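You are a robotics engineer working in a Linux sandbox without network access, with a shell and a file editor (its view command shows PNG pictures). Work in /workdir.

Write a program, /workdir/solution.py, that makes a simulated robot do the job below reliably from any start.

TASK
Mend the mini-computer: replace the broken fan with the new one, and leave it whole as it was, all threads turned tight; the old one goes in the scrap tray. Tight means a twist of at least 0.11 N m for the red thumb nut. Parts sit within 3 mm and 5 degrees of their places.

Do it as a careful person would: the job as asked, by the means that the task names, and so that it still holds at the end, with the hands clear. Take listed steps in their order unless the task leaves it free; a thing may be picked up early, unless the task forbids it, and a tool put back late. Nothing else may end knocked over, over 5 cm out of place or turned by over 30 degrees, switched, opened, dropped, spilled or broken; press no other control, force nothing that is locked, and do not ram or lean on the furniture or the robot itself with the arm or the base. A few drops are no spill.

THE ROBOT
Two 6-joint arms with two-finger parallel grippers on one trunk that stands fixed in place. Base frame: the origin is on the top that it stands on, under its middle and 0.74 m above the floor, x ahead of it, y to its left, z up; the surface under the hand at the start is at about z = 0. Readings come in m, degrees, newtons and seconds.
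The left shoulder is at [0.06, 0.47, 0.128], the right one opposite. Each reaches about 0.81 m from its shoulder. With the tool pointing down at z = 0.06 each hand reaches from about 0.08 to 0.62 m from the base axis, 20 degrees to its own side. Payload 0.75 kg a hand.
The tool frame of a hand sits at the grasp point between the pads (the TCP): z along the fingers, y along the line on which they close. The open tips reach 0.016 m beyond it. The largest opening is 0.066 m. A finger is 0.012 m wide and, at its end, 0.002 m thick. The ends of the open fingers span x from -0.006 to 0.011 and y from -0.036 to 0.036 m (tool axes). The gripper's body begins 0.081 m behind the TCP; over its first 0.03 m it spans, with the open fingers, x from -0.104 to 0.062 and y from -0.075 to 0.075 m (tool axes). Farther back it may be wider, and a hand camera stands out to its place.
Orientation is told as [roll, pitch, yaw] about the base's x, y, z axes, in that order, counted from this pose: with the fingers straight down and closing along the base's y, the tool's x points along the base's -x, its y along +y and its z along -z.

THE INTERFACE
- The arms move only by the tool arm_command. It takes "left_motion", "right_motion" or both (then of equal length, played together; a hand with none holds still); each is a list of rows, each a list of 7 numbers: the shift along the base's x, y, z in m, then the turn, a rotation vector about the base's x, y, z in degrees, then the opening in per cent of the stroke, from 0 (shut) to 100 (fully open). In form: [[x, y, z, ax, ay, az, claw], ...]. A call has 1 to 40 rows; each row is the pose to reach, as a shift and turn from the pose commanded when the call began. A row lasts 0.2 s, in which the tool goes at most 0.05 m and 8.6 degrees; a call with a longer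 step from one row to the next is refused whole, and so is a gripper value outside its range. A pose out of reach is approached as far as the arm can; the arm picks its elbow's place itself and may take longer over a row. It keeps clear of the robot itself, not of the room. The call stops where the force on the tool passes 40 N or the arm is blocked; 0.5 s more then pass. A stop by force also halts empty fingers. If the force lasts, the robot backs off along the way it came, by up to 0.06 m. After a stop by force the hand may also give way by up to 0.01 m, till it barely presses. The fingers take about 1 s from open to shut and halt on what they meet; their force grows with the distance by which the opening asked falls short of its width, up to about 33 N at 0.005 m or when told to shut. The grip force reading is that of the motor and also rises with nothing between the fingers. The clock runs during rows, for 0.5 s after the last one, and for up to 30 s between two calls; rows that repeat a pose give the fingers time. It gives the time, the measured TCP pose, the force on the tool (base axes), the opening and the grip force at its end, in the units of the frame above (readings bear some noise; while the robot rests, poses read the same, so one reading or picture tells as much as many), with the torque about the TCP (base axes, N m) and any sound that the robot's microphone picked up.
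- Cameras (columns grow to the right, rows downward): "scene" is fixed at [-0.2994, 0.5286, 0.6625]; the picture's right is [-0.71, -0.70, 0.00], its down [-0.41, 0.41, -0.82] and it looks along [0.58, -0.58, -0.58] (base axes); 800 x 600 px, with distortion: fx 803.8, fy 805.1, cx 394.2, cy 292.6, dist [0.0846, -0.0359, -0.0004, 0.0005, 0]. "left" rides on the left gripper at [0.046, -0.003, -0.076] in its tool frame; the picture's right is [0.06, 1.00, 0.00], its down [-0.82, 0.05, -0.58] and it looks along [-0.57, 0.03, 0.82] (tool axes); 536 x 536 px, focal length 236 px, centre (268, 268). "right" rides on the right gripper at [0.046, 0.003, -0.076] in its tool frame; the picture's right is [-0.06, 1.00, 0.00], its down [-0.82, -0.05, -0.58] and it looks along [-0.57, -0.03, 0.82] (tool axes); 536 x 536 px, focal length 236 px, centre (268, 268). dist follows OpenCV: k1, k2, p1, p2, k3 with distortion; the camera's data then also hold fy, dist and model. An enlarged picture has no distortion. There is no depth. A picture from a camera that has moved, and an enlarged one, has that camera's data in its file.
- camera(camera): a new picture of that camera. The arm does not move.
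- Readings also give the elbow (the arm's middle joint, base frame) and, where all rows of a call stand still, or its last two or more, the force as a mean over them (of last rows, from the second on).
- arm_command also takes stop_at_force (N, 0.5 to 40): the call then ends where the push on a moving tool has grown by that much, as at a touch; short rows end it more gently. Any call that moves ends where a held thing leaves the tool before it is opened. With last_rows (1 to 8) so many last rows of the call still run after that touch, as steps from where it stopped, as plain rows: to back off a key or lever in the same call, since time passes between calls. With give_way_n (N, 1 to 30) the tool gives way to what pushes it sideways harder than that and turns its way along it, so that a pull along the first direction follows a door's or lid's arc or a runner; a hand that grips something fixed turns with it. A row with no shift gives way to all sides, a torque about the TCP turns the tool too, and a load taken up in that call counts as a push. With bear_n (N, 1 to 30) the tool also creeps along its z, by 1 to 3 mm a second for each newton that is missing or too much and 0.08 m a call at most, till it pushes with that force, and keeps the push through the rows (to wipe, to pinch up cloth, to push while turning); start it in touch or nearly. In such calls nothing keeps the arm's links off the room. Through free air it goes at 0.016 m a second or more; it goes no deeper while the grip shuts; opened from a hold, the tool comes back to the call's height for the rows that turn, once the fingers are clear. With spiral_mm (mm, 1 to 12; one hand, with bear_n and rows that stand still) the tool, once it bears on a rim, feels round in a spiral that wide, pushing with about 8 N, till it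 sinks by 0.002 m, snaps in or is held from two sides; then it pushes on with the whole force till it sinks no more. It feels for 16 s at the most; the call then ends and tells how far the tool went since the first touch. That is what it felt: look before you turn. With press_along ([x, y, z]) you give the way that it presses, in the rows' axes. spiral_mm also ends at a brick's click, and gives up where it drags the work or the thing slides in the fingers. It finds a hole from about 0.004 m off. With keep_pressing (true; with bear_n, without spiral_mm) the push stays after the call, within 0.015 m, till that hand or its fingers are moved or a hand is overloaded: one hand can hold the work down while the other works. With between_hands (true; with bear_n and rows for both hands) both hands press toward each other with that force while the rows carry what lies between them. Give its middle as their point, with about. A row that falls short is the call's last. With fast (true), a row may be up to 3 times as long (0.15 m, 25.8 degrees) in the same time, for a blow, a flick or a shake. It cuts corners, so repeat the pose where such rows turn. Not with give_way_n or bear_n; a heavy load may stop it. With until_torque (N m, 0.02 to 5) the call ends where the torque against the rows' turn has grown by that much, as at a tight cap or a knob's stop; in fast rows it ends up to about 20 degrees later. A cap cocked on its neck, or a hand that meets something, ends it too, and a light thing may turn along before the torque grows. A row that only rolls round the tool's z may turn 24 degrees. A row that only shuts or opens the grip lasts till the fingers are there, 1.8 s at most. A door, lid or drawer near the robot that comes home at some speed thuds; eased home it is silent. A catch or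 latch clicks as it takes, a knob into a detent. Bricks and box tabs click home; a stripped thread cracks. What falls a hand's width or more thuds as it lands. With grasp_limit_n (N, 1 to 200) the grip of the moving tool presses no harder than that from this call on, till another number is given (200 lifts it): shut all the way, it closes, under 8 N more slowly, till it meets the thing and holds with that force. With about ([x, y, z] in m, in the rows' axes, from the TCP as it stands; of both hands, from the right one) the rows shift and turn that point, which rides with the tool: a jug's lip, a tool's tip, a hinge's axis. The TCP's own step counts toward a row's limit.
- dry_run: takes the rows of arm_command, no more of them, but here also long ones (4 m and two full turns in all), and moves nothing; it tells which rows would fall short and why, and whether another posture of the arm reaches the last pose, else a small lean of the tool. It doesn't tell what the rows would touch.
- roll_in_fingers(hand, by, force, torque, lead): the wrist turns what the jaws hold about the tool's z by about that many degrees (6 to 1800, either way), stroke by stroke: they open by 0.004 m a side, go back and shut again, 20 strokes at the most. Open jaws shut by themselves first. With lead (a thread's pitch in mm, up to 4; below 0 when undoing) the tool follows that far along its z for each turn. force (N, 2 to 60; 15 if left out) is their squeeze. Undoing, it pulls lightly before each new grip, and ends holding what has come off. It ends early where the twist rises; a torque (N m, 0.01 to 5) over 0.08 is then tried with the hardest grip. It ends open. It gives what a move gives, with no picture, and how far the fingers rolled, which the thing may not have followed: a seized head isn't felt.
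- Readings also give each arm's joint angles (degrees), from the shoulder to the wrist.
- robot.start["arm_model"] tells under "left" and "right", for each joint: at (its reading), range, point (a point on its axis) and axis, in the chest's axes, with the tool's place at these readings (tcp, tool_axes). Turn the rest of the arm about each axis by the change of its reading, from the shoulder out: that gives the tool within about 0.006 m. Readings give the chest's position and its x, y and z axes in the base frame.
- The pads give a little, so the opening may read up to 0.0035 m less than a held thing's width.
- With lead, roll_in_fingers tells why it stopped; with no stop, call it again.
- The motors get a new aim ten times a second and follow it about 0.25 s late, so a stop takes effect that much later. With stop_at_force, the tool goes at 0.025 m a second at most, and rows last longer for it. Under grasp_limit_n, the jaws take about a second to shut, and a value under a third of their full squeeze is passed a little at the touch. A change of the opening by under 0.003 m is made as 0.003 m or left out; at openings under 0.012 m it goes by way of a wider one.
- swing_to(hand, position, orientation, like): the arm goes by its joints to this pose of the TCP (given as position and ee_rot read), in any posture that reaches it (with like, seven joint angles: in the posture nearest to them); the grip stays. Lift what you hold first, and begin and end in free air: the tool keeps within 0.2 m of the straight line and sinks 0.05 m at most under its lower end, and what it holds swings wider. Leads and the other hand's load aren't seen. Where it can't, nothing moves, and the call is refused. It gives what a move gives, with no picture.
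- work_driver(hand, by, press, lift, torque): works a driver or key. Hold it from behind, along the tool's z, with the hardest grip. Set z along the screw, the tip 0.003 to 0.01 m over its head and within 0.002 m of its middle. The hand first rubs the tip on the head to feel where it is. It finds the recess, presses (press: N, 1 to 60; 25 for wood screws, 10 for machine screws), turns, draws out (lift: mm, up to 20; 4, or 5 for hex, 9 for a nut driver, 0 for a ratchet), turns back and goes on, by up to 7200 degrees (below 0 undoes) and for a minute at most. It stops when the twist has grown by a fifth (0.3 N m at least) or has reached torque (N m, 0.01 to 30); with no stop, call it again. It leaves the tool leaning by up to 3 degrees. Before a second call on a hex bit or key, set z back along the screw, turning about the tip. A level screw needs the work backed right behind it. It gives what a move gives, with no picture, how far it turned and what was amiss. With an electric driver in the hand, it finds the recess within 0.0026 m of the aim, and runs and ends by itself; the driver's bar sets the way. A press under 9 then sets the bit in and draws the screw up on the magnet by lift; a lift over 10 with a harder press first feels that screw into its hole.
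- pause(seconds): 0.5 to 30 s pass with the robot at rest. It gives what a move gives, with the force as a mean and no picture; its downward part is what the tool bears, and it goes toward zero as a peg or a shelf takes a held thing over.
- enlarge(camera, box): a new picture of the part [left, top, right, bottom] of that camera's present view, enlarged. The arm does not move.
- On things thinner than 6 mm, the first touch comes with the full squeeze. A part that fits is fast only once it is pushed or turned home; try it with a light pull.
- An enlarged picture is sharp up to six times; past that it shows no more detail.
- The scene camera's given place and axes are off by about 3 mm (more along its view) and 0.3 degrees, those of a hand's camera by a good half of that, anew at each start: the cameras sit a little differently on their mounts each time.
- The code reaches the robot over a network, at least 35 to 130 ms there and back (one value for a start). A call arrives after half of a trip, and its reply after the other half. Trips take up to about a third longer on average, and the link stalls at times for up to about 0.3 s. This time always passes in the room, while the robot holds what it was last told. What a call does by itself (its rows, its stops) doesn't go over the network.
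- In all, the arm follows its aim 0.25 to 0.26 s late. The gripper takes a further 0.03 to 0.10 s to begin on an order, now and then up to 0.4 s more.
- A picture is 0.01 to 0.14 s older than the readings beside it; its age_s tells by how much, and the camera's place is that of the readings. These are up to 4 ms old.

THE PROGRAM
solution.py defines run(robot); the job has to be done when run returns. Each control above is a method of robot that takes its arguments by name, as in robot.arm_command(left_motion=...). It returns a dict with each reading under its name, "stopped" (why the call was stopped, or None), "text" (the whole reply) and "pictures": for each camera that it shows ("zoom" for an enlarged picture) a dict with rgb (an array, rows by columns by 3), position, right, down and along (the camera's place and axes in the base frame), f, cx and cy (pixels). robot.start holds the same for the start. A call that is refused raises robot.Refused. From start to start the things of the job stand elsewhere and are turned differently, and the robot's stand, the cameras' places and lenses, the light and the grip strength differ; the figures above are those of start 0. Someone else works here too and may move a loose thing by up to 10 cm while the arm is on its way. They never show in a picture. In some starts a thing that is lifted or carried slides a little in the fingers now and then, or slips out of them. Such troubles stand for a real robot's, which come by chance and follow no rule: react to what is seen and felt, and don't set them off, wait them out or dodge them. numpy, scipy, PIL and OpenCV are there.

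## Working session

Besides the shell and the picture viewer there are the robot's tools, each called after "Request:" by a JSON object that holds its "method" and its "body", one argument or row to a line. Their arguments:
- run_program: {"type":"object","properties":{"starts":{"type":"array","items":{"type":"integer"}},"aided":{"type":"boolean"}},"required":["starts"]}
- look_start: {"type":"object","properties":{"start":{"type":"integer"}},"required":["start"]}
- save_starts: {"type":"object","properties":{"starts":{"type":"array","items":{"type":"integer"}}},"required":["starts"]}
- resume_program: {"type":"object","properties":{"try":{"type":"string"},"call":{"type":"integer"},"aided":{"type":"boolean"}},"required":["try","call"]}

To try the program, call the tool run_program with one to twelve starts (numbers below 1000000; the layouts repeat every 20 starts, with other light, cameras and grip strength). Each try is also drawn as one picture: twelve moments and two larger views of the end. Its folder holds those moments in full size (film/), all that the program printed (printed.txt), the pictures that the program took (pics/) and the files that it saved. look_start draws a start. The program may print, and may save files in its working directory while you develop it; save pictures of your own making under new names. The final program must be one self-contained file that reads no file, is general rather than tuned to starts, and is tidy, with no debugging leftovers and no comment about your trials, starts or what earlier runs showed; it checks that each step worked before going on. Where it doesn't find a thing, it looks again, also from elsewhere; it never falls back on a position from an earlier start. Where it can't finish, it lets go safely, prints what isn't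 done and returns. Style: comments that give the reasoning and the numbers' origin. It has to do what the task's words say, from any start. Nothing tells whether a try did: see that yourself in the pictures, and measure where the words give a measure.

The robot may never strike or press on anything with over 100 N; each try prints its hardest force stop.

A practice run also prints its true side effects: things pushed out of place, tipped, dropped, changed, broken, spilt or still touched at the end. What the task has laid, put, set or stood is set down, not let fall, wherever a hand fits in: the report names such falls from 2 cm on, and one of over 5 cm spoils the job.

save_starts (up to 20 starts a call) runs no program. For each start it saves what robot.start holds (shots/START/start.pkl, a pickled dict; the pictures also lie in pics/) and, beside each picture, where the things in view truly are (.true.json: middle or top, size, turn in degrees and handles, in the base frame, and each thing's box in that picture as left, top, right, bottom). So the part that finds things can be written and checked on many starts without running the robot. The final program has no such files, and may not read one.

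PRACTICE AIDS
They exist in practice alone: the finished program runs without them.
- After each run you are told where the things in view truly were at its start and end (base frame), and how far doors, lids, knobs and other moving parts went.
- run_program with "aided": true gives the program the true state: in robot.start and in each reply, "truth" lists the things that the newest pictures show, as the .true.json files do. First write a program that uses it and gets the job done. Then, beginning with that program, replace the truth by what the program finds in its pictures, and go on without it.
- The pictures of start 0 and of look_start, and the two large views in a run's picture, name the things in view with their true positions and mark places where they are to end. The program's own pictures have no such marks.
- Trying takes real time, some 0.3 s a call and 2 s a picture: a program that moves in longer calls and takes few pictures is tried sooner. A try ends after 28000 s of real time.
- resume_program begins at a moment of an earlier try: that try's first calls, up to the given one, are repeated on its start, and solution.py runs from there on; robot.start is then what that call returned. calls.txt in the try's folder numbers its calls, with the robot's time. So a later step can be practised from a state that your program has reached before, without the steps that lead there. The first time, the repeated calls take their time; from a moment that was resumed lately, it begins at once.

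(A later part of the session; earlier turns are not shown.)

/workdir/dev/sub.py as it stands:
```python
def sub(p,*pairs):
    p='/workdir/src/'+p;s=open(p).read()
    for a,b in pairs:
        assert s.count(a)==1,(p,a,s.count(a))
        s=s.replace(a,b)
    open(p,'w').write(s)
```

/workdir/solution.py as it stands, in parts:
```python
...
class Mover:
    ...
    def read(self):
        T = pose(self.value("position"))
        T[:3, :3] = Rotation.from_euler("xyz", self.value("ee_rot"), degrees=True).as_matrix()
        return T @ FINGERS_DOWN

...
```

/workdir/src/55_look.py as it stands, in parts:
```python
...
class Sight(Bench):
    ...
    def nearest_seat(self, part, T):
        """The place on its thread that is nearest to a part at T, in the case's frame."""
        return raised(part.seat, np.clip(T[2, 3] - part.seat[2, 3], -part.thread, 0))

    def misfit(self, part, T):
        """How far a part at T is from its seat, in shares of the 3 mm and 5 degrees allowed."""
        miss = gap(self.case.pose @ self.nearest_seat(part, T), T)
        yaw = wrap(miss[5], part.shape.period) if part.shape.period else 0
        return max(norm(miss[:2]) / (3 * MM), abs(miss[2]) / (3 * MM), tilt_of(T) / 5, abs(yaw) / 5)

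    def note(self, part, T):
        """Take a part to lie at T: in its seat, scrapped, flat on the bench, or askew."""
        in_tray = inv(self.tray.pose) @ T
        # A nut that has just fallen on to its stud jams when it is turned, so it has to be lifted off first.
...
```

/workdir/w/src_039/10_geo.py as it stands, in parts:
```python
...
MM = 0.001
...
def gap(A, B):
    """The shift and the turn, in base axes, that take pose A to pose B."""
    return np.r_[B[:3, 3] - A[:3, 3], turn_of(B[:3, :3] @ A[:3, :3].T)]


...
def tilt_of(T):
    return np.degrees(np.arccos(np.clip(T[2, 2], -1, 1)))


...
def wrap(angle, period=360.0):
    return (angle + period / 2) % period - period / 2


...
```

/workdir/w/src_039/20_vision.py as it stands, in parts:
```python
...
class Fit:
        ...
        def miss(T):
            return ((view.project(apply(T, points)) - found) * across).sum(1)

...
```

```bash
cd /workdir; export OMP_NUM_THREADS=1 OPENBLAS_NUM_THREADS=1; cat > /tmp/e.py <<'EOF'
from sub import sub
sub('55_look.py',
('''        miss = gap(self.case.pose @ self.nearest_seat(part, T), T)
        yaw = wrap(miss[5], part.shape.period) if part.shape.period else 0
        return max(norm(miss[:2]) / (3 * MM), abs(miss[2]) / (3 * MM), tilt_of(T) / 5, abs(yaw) / 5)
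''','''        miss = gap(self.case.pose @ self.nearest_seat(part, T), T)
        shares = [norm(miss[:2]) / (3 * MM), abs(miss[2]) / (3 * MM), tilt_of(T) / 5]
        if part not in self.nuts:
            # Caught on the 4 mm rim of its seat, a flat part is tilted by only 4 degrees, so less is allowed.
            shares += [abs(miss[2]) / (2.5 * MM), tilt_of(T) / 2.5, abs(wrap(miss[5], part.shape.period)) / 5]
        return max(shares)
'''))
EOF
cd dev; PYTHONPATH=. python3 /tmp/e.py; cd ..; python3 dev/log.py 040_start470 625 640 | cut -c1-210; sed -n 45,75p src/25_shapes.py; sed -n 158,193p src/25_shapes.py
```

```text
   625 fit#1187 rip/approach/overlook/look CASE (270.0 97.9 0.6 y1.2 t0.2) d [1.9, 0.7, 0.6, 0.2, 0.0, 0.6] m0.91 s0.85
626 t1085 take/grip/approach/drive3 l 3 (270.9 93.3 70.6 y-88.7 t4.2) F [0, 0, 1] Tz 0.06 w65.8   
   627 fit#1191 take/grip/approach/look CASE (267.8 96.6 -0.4 y0.3 t0.3) d [-2.2, -0.8, -0.4, -0.3, 0.1, -0.9] m0.82 s0.53
628 t1086 take/grip/settle/drive3 l 1 (267.8 94.4 62.1 y-89.5 t3.9) F [0, -1, 2] Tz 0.00 w65.8   
629 t1088 take/grip/settle/drive3 l 2 (267.8 94.6 48.8 y-89.7 t3.6) F [1, -1, 3] Tz -0.03 w65.8   
630 t1088 take/grip/relax/drive3 l 1 (267.9 94.5 48.5 y-89.7 t3.6) F [1, -1, 0] Tz -0.03 w65.8   
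631 t1090 take/grip/shut_on/set_fingers l 1 (267.8 94.5 48.6 y-89.7 t3.6) F [1, -2, 0] Tz -0.02 w48.7   
632 t1091 take/lift2/lift/drive3 l 3 (268.3 94.1 54.2 y-89.9 t3.6) F [0, 0, -3] Tz -0.02 w48.7  pop 
633 t1092 take/lift2/lift/drive3 l 2 (268.4 94.2 65.1 y-89.7 t3.7) F [0, 0, -4] Tz -0.04 w48.7   
   634 fit#1204 ft2/lift/view/inspect_load OLD_FAN (268.3 96.0 40.2 y0.1 t0.2) d [0.0, -0.7, -0.3, -0.0, 0.0, -0.3] m0.98 s0.94
   634 fit#1205 take/lift2/lift/<genexpr> CASE (267.9 96.9 -0.4 y0.4 t0.1) d [-0.1, -0.1, -0.4, -0.0, 0.1, 0.0] m0.81 s0.45
   634 fit#1206 take/lift2/lift/<genexpr> CASE (263.1 104.4 6.4 y0.5 t0.1) d [-4.9, 7.4, -5.6, 0.1, -0.1, 0.2] m0.68 s0.36
635 t1096 _run/scrap/travel/drive3 l 1 (268.4 94.7 81.9 y-89.7 t3.6) F [0, 0, -4] Tz -0.01 w48.7   
636 t1099 _run/scrap/travel/drive3 l 14 (322.7 -46.1 81.9 y1.8 t3.6) F [-4, 9, -1] Tz 0.03 w48.7   
637 t1100 _run/scrap/travel/drive3 l 1 (321.9 -47.0 79.6 y1.8 t3.6) F [5, -10, 1] Tz -0.05 w48.7   
   638 fit#1214 rap/look/view/inspect_load OLD_FAN (320.5 -47.9 53.9 y91.7 t2.1) d [-0.0, 0.0, 0.0, -0.1, 0.2, 0.0] m0.97 s0.94
   638 fit#1215 _run/scrap/look TRAY (338.9 -59.2 -0.4 y-89.2 t0.3) d [19.1, -12.1, -0.4, 0.3, -0.2, -0.9] m0.42 s0.70
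   638 fit#1216 _run/scrap/look TRAY (288.0 -9.3 -0.0 y-87.8 t0.0) d [-31.9, 37.8, -0.0, -0.0, -0.0, 0.5] m0.59 s0.41
   638 MISHAP _run/scrap/look/give_up_on/__init__ ("the scrap tray isn't where it was",)
639 t1103 empty_hand/set_down/travel/drive3 l 1 (322.0 -47.6 82.5 y1.9 t3.7) F [-5, 11, -2] Tz -0.03 w48.7   
640 t1105 empty_hand/set_down/travel/drive3 l 9 (397.0 120.4 80.1 y-43.7 t3.7) F [7, -6, 0] Tz 0.01 w48.7   
class Shape:
    """What a thing looks like. Its origin is the middle of its underside.

    outline is searched for, detail only helps the last fit, and core is what is round of it.
    period (degrees) is the turn after which it looks the same, 0 if it is round. half and height
    give a box round it, and blocks, as (x, y, half length, half width, top), a closer model. sure
    is the match from which a fit needs no second thought; under least it is taken for chance.
    A striped patch is searched for by its outline, with the gaps closed, or the fit would lock on
    to the wrong stripe. slips are the shifts by which a fit may still be on the wrong lines. rests
    are the ways it can lie, if there are only a few."""

    def __init__(self, outline, detail, period, half, height, sure,
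                 core=None, rests=None, blocks=None, striped=None, slips=(), red=False, blue=None):
        self.outline = outline + striped if striped else outline
        self.edges = outline + detail if detail else outline
        self.core, self.rests, self.slips = core or striped or outline, rests, slips
        self.period, self.sure, self.least, self.red, self.blue = period, sure, 0.85 * sure, red, blue
        self.stripes = 4.5 * MM if striped else 0
        self.blocks = np.array(blocks or [(0, 0, *np.broadcast_to(half, 2), height)]) * MM
        self.top = self.blocks[:, 4].max()
        corners = np.array([[1, 1], [1, -1], [-1, -1], [-1, 1]]) * half
        if not period:
            corners = circle(half, 0, ANY, n=12).point[:, :2] / MM
        self.radius = norm(corners[0]) * MM
        self.body = np.array([[*c, z] for c in corners for z in (0, height)]) * MM
        self.cloud = np.mgrid[-1:1:4j, -1:1:4j, 0:1:2j].reshape(3, -1).T * self.body.max(0)
        self.grain = np.clip(self.radius / 14, 2 * MM, 4 * MM)


def walls(x, y, top):
    """The blocks of four walls, 3 mm thick, with these outer half sizes."""

STUDS = [(58, 58), (-58, -58)]
# A nut rises by this much, in turns of 0.8 mm, before it is off its thread.
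THREAD, PITCH = 5 * MM, 0.8 * MM
# As the light falls, either a stud's shaft is bright, or its flat tip glints and the shaft hardly shows.
STUD_SHAFT = circle(2.5, 7.2, -LIGHTER, drop=7.2, n=24)
STUD_SHAPES = [Shape(STUD_SHAFT, None, 0, 2.5, 8, 0.8),
               Shape(STUD_SHAFT + circle(1.65, 8, -LIGHTER, n=16), None, 0, 2.5, 8, 0.58)]
NUT_SHAPE = Shape(circle(8.75, 13.1, -REDDER, n=44) + circle(2.78, 14, WARMER, n=24), circle(8.2, 14, ANY, n=16),
                  0, 9, 14, 0.6)
FALLEN_NUT_SHAPES = fallen_nut_shapes()
# Seen from above, the foot of a wall of the case looks like its rim, up to 18 mm farther in.
CASE_SHAPE = Shape(
    rectangle(67, 42, LIGHTER - BLUER / 4),
    sum((circle(5.9, 42, -LIGHTER, at=stud, n=16) for stud in STUDS), rectangle(70, 42, ANY, n=16)),
    180, 70, 53, 0.65, slips=[way * axis for way in range(3, 19, 3) for axis in np.eye(3)[:2]],
    blocks=[(0, 0, 70, 70, 11), (0, 0, 28, 28, 27.5), *walls(70, 70, 42),
            *[(*stud, half, half, top) for stud in STUDS for half, top in ((6, 42), (2.5, 53))]])
LID_EDGES = rectangle(70, 3, LIGHTER - BLUER / 2, drop=3)
LID_SHAPE = Shape(LID_EDGES, grille(), 180, 70, 3, 0.8, striped=circle(24.5, 17, -LIGHTER, n=64),
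                  slips=[(4.5, 0, 0)], blocks=[(0, 0, 70, 70, 3), (0, 0, 25, 25, 17)])
DUCT_FOOT, DUCT_BORE = rectangle(27.5, 5.5, ANY, drop=5.5, n=16), circle(20.9, 16.8, LIGHTER, n=32)
DUCT_RING, DUCT_MOUTH = circle(23.6, 16.8, -LIGHTER, n=24), circle(20.9, 4.2, LIGHTER, n=40)
DUCT_SHAPE = Shape(DUCT_FOOT + DUCT_BORE, DUCT_RING, 90, 27.5, 17, 0.62)
FALLEN_DUCT_SHAPE = Shape(
    Aspects([DUCT_SHAPE.edges, rectangle(27.5, 0, ANY, drop=-5.5, n=16) + DUCT_MOUTH]), None,
    90, 27.5, 17, 0.7, core=Aspects([DUCT_BORE, DUCT_MOUTH]))
# From afar only the nuts tell which of the lid's diagonals is which.
SHUT_SHAPE = Shape(sum((circle(8.6, 16.2, -REDDER, drop=13.2, at=stud, n=24) for stud in STUDS),
                       LID_EDGES), None, 180, 70, 3, 0.75)
NEW_FAN_SHAPES, FAR_NEW_FAN_SHAPE = fan_shapes(LIGHTER + BLUER / 2, True)
OLD_FAN_SHAPES, FAR_OLD_FAN_SHAPE = fan_shapes(-LIGHTER, False)
# What stays within this box is in the tray, though it may lean on a wall.
TRAY_FLOOR, TRAY_SPACE = 4 * MM, np.array([57, 50, 40]) * MM
TRAY_SHAPE = Shape(rectangle((54.5, 47), 26, -REDDER, drop=21.5, corner=12), None,
                   180, (55, 47.5), 26, 0.8, blocks=[(0, 0, 55, 47.5, 4), *walls(55, 47.5, 26)])
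```

```bash
cd /workdir; export OMP_NUM_THREADS=1 OPENBLAS_NUM_THREADS=1; python3 dev/log.py 040_start470 | grep TRAY | awk '{m=$(NF-1); sub("m","",m); if (m>0.55) print}' | cut -c1-200 | head -40; python3 dev/fits.py 040_start470 2 700 1215 1216
```

```text
   9 fit#15 survey3/_s/survey/find TRAY (354.3 -55.7 4.6 y-84.3 t0.2) d [74.3, -115.7, 4.6, 0.2, -0.1, -84.3] m1.00 s1.00
   258 fit#480 _aside/set_down/hunt/level TRAY (320.2 -47.9 2.3 y-88.3 t0.3) d [-34.2, 7.8, 2.3, -0.3, -0.1, -4.0] m0.93 s0.61
   638 fit#1216 _run/scrap/look TRAY (288.0 -9.3 -0.0 y-87.8 t0.0) d [-31.9, 37.8, -0.0, -0.0, -0.0, 0.5] m0.59 s0.41
   663 fit#1262 survey3/_s/survey/find TRAY (293.8 105.0 0.4 y0.5 t0.1) d [43.8, -95.0, 0.4, -0.1, -0.0, 88.8] m0.62 s0.72
   669 fit#1272 survey3/_s/survey/find TRAY (361.5 -30.0 -0.3 y-88.8 t0.1) d [161.5, -80.0, -0.3, 0.1, 0.1, -0.5] m0.57 s0.67
   672 fit#1277 survey3/_s/survey/find TRAY (358.9 -54.3 0.1 y-87.9 t4.0) d [-1.1, -104.3, 0.1, 4.0, 0.2, 0.4] m0.87 s1.00
   703 fit#1334 urvey/<genexpr>/hunt/level TRAY (361.5 -49.1 2.2 y-85.3 t1.6) d [2.6, 5.2, 2.2, 1.6, -0.3, 2.7] m1.00 s1.00
   706 fit#1344 urvey/<genexpr>/hunt/level TRAY (363.0 -53.7 -1.6 y-85.0 t0.4) d [2.2, -0.2, -1.6, 0.0, 0.4, 0.2] m0.79 s1.00
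```

View /workdir/w/o.png

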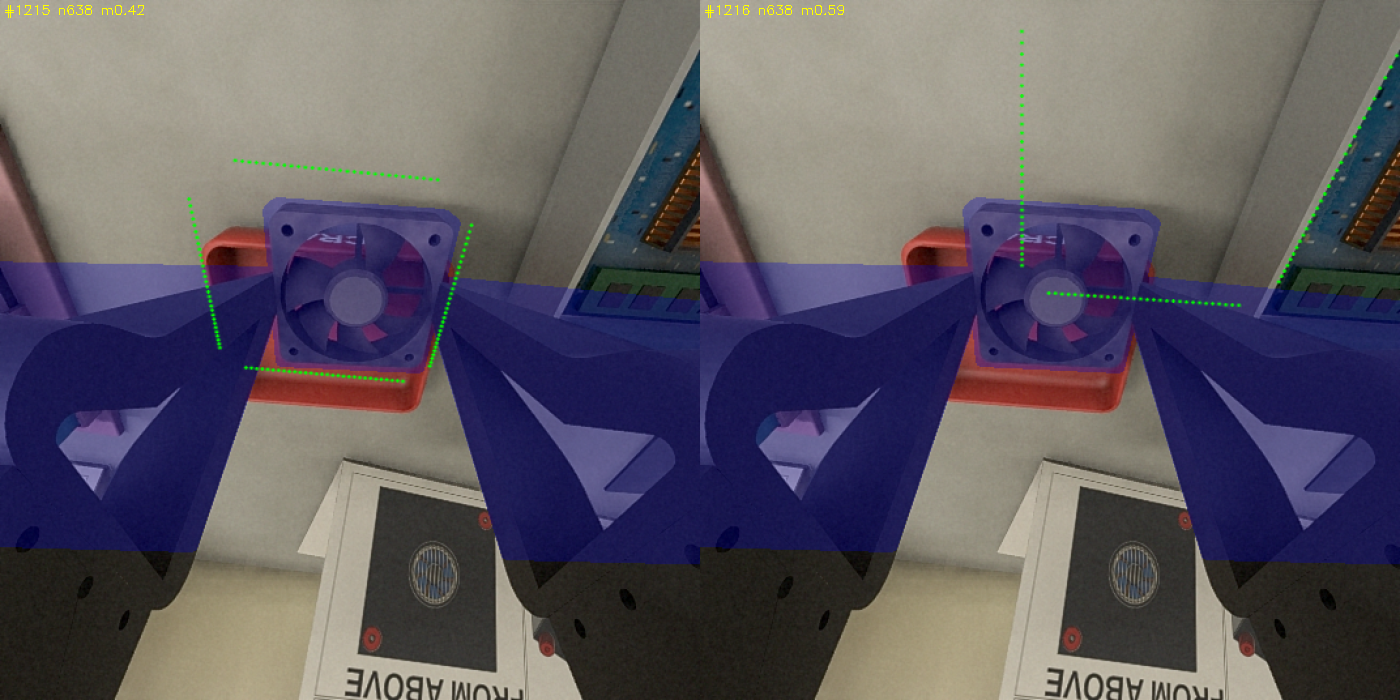

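```bash
cd /workdir; head -c 600 src/10_geo.py; ls src; sed -n 1,44p src/25_shapes.py; sed -n 75,157p src/25_shapes.py; cat src/30_kin.py; awk 'length>120{print FILENAME": "FNR": "length}' src/*.py
```

```text
import copy
from contextlib import suppress
from functools import partial

import cv2
import numpy as np
from numpy.linalg import inv, norm
from scipy.spatial.transform import Rotation

MM = 0.001
UP = np.array([0.0, 0.0, 1.0])


# ---------------------------------------------------------------- poses (4 x 4; m and degrees)

def pose(position=(0, 0, 0), turn=(0, 0, 0)):
    """The pose with this position and this rotation vector."""
    T = np.eye(4)
    T[:3, :3] = Rotation.from_rotvec(np.array(turn, float), degrees=True).as_matrix()
    T[:3, 3] = position
    return T


def from_axes(axes, 10_geo.py
20_vision.py
25_shapes.py
30_kin.py
40_arm.py
45_eye.py
50_bench.py
55_look.py
60_handling.py
70_job.py


# ---------------------------------------------------------------- the shapes (mm)

# The largest opening, and how far the finger tips reach beyond the TCP.
STROKE, TIPS = 66 * MM, 16 * MM


def finger_edges(width):
    """The outline of both fingers as their own camera sees them, in tool axes."""
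    near_tip, far_tip = np.array([8.55, -0.09, 16.2]), np.array([-1.5, 0.07, 15.5])
    back, front = np.array([12.55, -12.6, -6.75]), np.array([-17.1, -4.33, -26.75])
    point, out, along = [], [], []
    for side in np.array([[1, 1, 1], [1, -1, 1]]):
        for a, b, o, t in ((near_tip, back, (1, 0, 1), np.linspace(0.06, 0.8, 20)),
                           (near_tip, far_tip, (0, 1, 0.3), np.linspace(0.2, 0.8, 8)),
                           (far_tip, front, (0, 1, 0), np.linspace(0.05, 0.95, 30))):
            point += list(((a + t[:, None] * (b - a)) * MM - [0, width / 2, 0]) * side)
            out += [o * side] * len(t)
            along += [(b - a) * side / norm(b - a)] * len(t)
    return Edges(point, out, LIGHTER, along=along)


def finger_bodies(width):
    """Corner points of two convex bodies that cover the fingers in their own camera's picture."""
    corners = np.array([[8.6, 0, 16.2], [-1.5, 0, 15.5], [14, -12.6, -6.8], [14, -80, -6.8],
                        [-25, -6.5, -48], [-25, -80, -48]]) * MM - [0, width / 2, 0]
    return [corners, corners * [1, -1, 1]]


def finger_points(width):
    """Points on the fingers, in tool axes. They are wedges that end 2 mm thick."""
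    return np.array([(x, side * (width / 2 / MM + y), 16 - back)
                     for back in (0, 4, 8, 12, 17, 23, 30, 38, 48, 60) for side in (-1, 1)
                     for x in (-3 - 0.37 * back, 3, 10) for y in (0, 2 + 0.5 * back)]) * MM


# Points on the gripper's body, on its camera and on the wrist, in tool axes.
HAND_POINTS = np.array(
    [(x, y, z) for x in (-104, -65, -20, 20, 62) for y in (-70, -25, 25, 70) for z in (-81, -111)]
    + [(70, y, -70) for y in (-25, 25)]
    + [(x, y, z) for x in (-45, 45) for y in (-45, 45) for z in (-160, -220)]) * MM


    """The blocks of four walls, 3 mm thick, with these outer half sizes."""
    return [block for side in (-1, 1) for block in
            ((side * (x - 1.5), 0, 1.5, y, top), (0, side * (y - 1.5), x, 1.5, top))]


def grille():
    """The lid's eleven bright bars, 1.8 mm wide and 4.5 mm apart, in a ring of 25 mm radius."""
    point, out = [], []
    for x in np.arange(-5, 6) * 4.5:
        half = np.sqrt(25 ** 2 - x ** 2)
        for side in (-1, 1):
            point += [(x + side * 0.9, y * half, 16.8) for y in (-0.6, 0.6)]
            point += [(x, side * half, 17)]
            out += [(side, 0, 0)] * 2 + [(x / 25, side * half / 25, 0)]
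    return Edges(np.array(point) * MM, out, -LIGHTER)


def screw_holes(z, tone, n):
    first, *others = (circle(1.5, z, tone, at=(x, y), n=n) for x in (-20.25, 20.25) for y in (-20.25, 20.25))
    return sum(others, first)


def struts():
    """The cross under a fan, 2.1 mm wide."""
    ways = [spun(yaw) for yaw in (0, 90, 180, 270)]
    point = [apply(way, (x, side * 1.05, 0)) for way in ways for x in (4, 7.5, 14, 20) for side in (-1, 1)]
    return Edges(np.array(point) * MM, [way[:3, 1] for way in ways for _ in range(8)], ANY)


def on_side(step):
    return [spun(way) @ pose(turn=(90, 0, 0)) for way in range(0, 360, step)]


def fan_shapes(label_tone, blue):
    """A fan as it lies level, at any slant and on its edge; and as it looks from afar, where its
    holes don't show. It is known by its hub and its screw holes, whatever it lies on."""
    label, hub = circle(8.05, 11.6, label_tone, n=32), circle(10.1, 1, -LIGHTER, n=24)
    near = Shape(rectangle(25, 12, ANY, corner=5, n=8) + label + screw_holes(12, LIGHTER, 8),
                 circle(23.3, 12, ANY, n=32), 90, 25, 12, 0.64, blue=blue)
    far = Shape(rectangle(25, 12, LIGHTER, drop=12, corner=5, n=16) + label,
                circle(23.3, 12, ANY, n=24), 90, 25, 12, 0.6, blue=blue)
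    top, under = (screw_holes(z, ANY, 4) + circle(23.3, z, ANY, n=24) + rectangle(25, z, ANY, corner=5, n=4)
                  + rectangle(25, z, ANY, drop=2 * z - 12, corner=4, n=8) for z in (12, 0))
    fallen = Shape(Aspects([label + top, hub + under + struts()]), None, 90, 25, 12, 0.72,
                   core=Aspects([label if blue else label + circle(10.1, 11.6, -LIGHTER, n=24), hub]), blue=blue)
    on_edge = Shape(Aspects([rectangle(25, z, LIGHTER, drop=2 * z - 12, corner=4, n=10) for z in (12, 0)]),
                    Aspects([label, hub[::2] + struts()[::2]]), 90, 25, 12, 0.7, rests=on_side(10))
    return [near, fallen, on_edge], far


def silhouette(rings, angle):
    """The outline of a red, convex body through these rings (radius, z), as seen from its x side
    at this angle to its axis, and a test of which points it covers."""
    frame = pose(turn=(0, angle, 0))[:3, :3]
    points = np.vstack([circle(*ring, ANY).point for ring in rings]) @ frame
    hull = points[cv2.convexHull(np.float32(points[:, :2] / MM), returnPoints=False).ravel()]
    loop = np.vstack([hull, hull[:1]])
    way = np.r_[0, np.cumsum(norm(np.diff(loop[:, :2], axis=0), axis=1))]
    point = np.array([np.interp(np.linspace(0, way[-1], 46, endpoint=False), way, c) for c in loop.T]).T
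    along = (np.roll(point, -1, 0) - np.roll(point, 1, 0)) * [1, 1, 0] / MM

    def covers(others):
        return (((others @ frame)[:, None] - point) * np.cross(along, UP)).sum(-1).max(1) < 0

    return Edges(point @ frame.T, np.cross(along, UP) @ frame.T, -WARMER, along=along @ frame.T), covers


def fallen_nut_shapes():
    """A nut that stands upright, upside down, and that lies on its side. Its knurled, chamfered body
    sits on a collar. Seen along the axis, its wall mirrors the ground and isn't red."""
    outlines, holes = [], []
    for angle in range(5, 180, 10):
        body, in_body = silhouette([(8, 3), (9.3, 4.3), (9.3, 12.7), (8, 14)], angle)
        collar, in_collar = silhouette([(6.2, 0), (6.2, 4)], angle)
        outline = body[~in_collar(body.point)] + collar[~in_body(collar.point)]
        if abs(angle - 90) > 70:
            outline = circle(9.15, 13.1 if angle < 90 else 4, -WARMER, n=44)
        outlines.append(outline)
        holes.append(circle(2.75, 14 * (angle < 90), LIGHTER - WARMER / 3,
                            n=int(24 * np.cos(np.radians(angle)) ** 2)))
    return [Shape(Aspects(outlines, True), Aspects(holes, True), 0, 9, 14, 0.7, rests=rests, red=True)
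            for rests in ([np.eye(4)], [UPSIDE_DOWN], on_side(20))]



# ---------------------------------------------------------------- the arms' kinematics

class Chain:
    """An arm's six joints (the model's third is fixed); angles in degrees."""

    def __init__(self, model, chest):
        self.used = [i for i, (low, high) in enumerate(model["range"]) if high > low]
        self.at, self.range = (np.array(model[k], float)[self.used] for k in ("at", "range"))
        # The elbow is straight at 11 degrees, and at 170 it folds the hand against the shoulder.
        # With the wrist straight, two joints line up and would spin for the smallest move.
        self.range[2], self.range[4, 0] = (20, 162), 15
        self.axis = np.array(model["axis"], float)[self.used]
        self.axis /= norm(self.axis, axis=1, keepdims=True)
        self.point = np.array(model["point"])[self.used] + chest
        self.tool = from_axes(model["tool_axes"], np.array(model["tcp"]) + chest)

    def frames(self, q):
        """The tool's pose, and each joint's axis and a point on it."""
        T, axes, points = np.eye(4), [], []
        turns = Rotation.from_rotvec(self.axis * (q - self.at)[:, None], degrees=True).as_matrix()
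        for R, axis, point in zip(turns, self.axis, self.point):
            axes.append(T[:3, :3] @ axis)
            points.append(apply(T, point))
            step = np.eye(4)
            step[:3, :3], step[:3, 3] = R, point - R @ point
            T = T @ step
        return T @ self.tool, np.array(axes), np.array(points)

    def forward(self, q):
        return self.frames(q)[0]

    def inverse(self, T):
        """The angles that give pose T with the elbow up, or None. The roll may lie outside its range.
        The first three joints place the wrist, and the other three turn the tool about it."""
        (shoulder, elbow, wrist), change = self.point[[1, 2, 4]], T @ inv(self.tool)
        upper, fore, reach = elbow - shoulder, wrist - elbow, apply(change, wrist) - shoulder
        cos = (reach @ reach - upper @ upper - fore @ fore) / (2 * norm(upper) * norm(fore))
        q = self.at.copy()
        q[0] += angle_about(self.axis[0], wrist - shoulder, reach)
        q[2] += np.degrees(np.arccos(np.clip(cos, -1, 1))) - angle_about(self.axis[2], upper, fore)
        _, axes, points = self.frames(q)
        q[1] += angle_about(axes[1], points[4] - shoulder, reach)
        for joint, pointer in ((3, self.axis[5]), (4, self.axis[5]), (5, self.axis[4])):
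            tool, axes, _ = self.frames(q)
            now = (tool @ inv(self.tool))[:3, :3] @ pointer
            q[joint] = wrap(q[joint] + angle_about(axes[joint], now, change[:3, :3] @ pointer))
        return q if (np.clip(q, *self.range.T) == q)[:5].all() else None
```

```bash
cd /workdir; export OMP_NUM_THREADS=1 OPENBLAS_NUM_THREADS=1; python3 - <<'EOF'
p='src/10_geo.py';s=open(p).read()
doc='''"""Replaces the broken fan of the mini-computer.

The two thumb nuts are unscrewed, and they, the lid and the air duct are laid on bare bench. The
broken fan goes in the scrap tray, the new one is pressed in till it snaps, and the rest goes back
in the reverse order, with the nuts turned tight.

Things are found by fitting models of their edges to the pictures. The arms are soft and their
readings are some millimetres off, so each grasp and each placing is aimed by the camera of the hand
that does it. Each step is checked by sight, by the fingers' opening, by force or by sound. After a
mishap the hands are emptied, what is missing is searched for, and the work goes on from there.

The sizes of the parts and of the fingers are measured from camera pictures. The arms' lengths and
limits come from the robot's description, and the tolerances and the twist from the task.
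"""

'''
assert s.startswith('import copy');open(p,'w').write(doc+s)
EOF
python3 dev/build.py; cp -r src w/src_041; cp solution.py w/solution_041.py; grep -n "print(\|open(\|pickle\|truth" solution.py; python3 - <<'EOF'
import ast,builtins,re
s=open('/workdir/solution.py').read();t=ast.parse(s)
defs=[n.name for n in ast.walk(t) if isinstance(n,(ast.FunctionDef,ast.ClassDef))]+[x.id for n in t.body if isinstance(n,ast.Assign) for g in n.targets for x in ast.walk(g) if isinstance(x,ast.Name)]
print('unused:',[d for d in defs if len(re.findall(r'\b'+d+r'\b',s))<2 and not d.startswith('__')])
bound={n.id for n in ast.walk(t) if isinstance(n,ast.Name) and isinstance(n.ctx,ast.Store)}|{a.arg for n in ast.walk(t) if isinstance(n,ast.arguments) for a in n.args+n.kwonlyargs+[x for x in (n.vararg,n.kwarg) if x]}|set(defs)|{(a.asname or a.name) for n in ast.walk(t) if isinstance(n,(ast.Import,ast.ImportFrom)) for a in n.names}|{n.name for n in ast.walk(t) if isinstance(n,ast.ExceptHandler)}
print('unbound:',{n.id for n in ast.walk(t) if isinstance(n,ast.Name)}-bound-set(dir(builtins)))
print(max(map(len,s.split('\n'))))
EOF
```

```text
2204 lines
2198:            print(f"While {name}: {mishap}.")
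2203:    print("Not done: " + ", ".join(left) + "." if left else "The fan is replaced.")
unused: ['run']
unbound: set()
116
```

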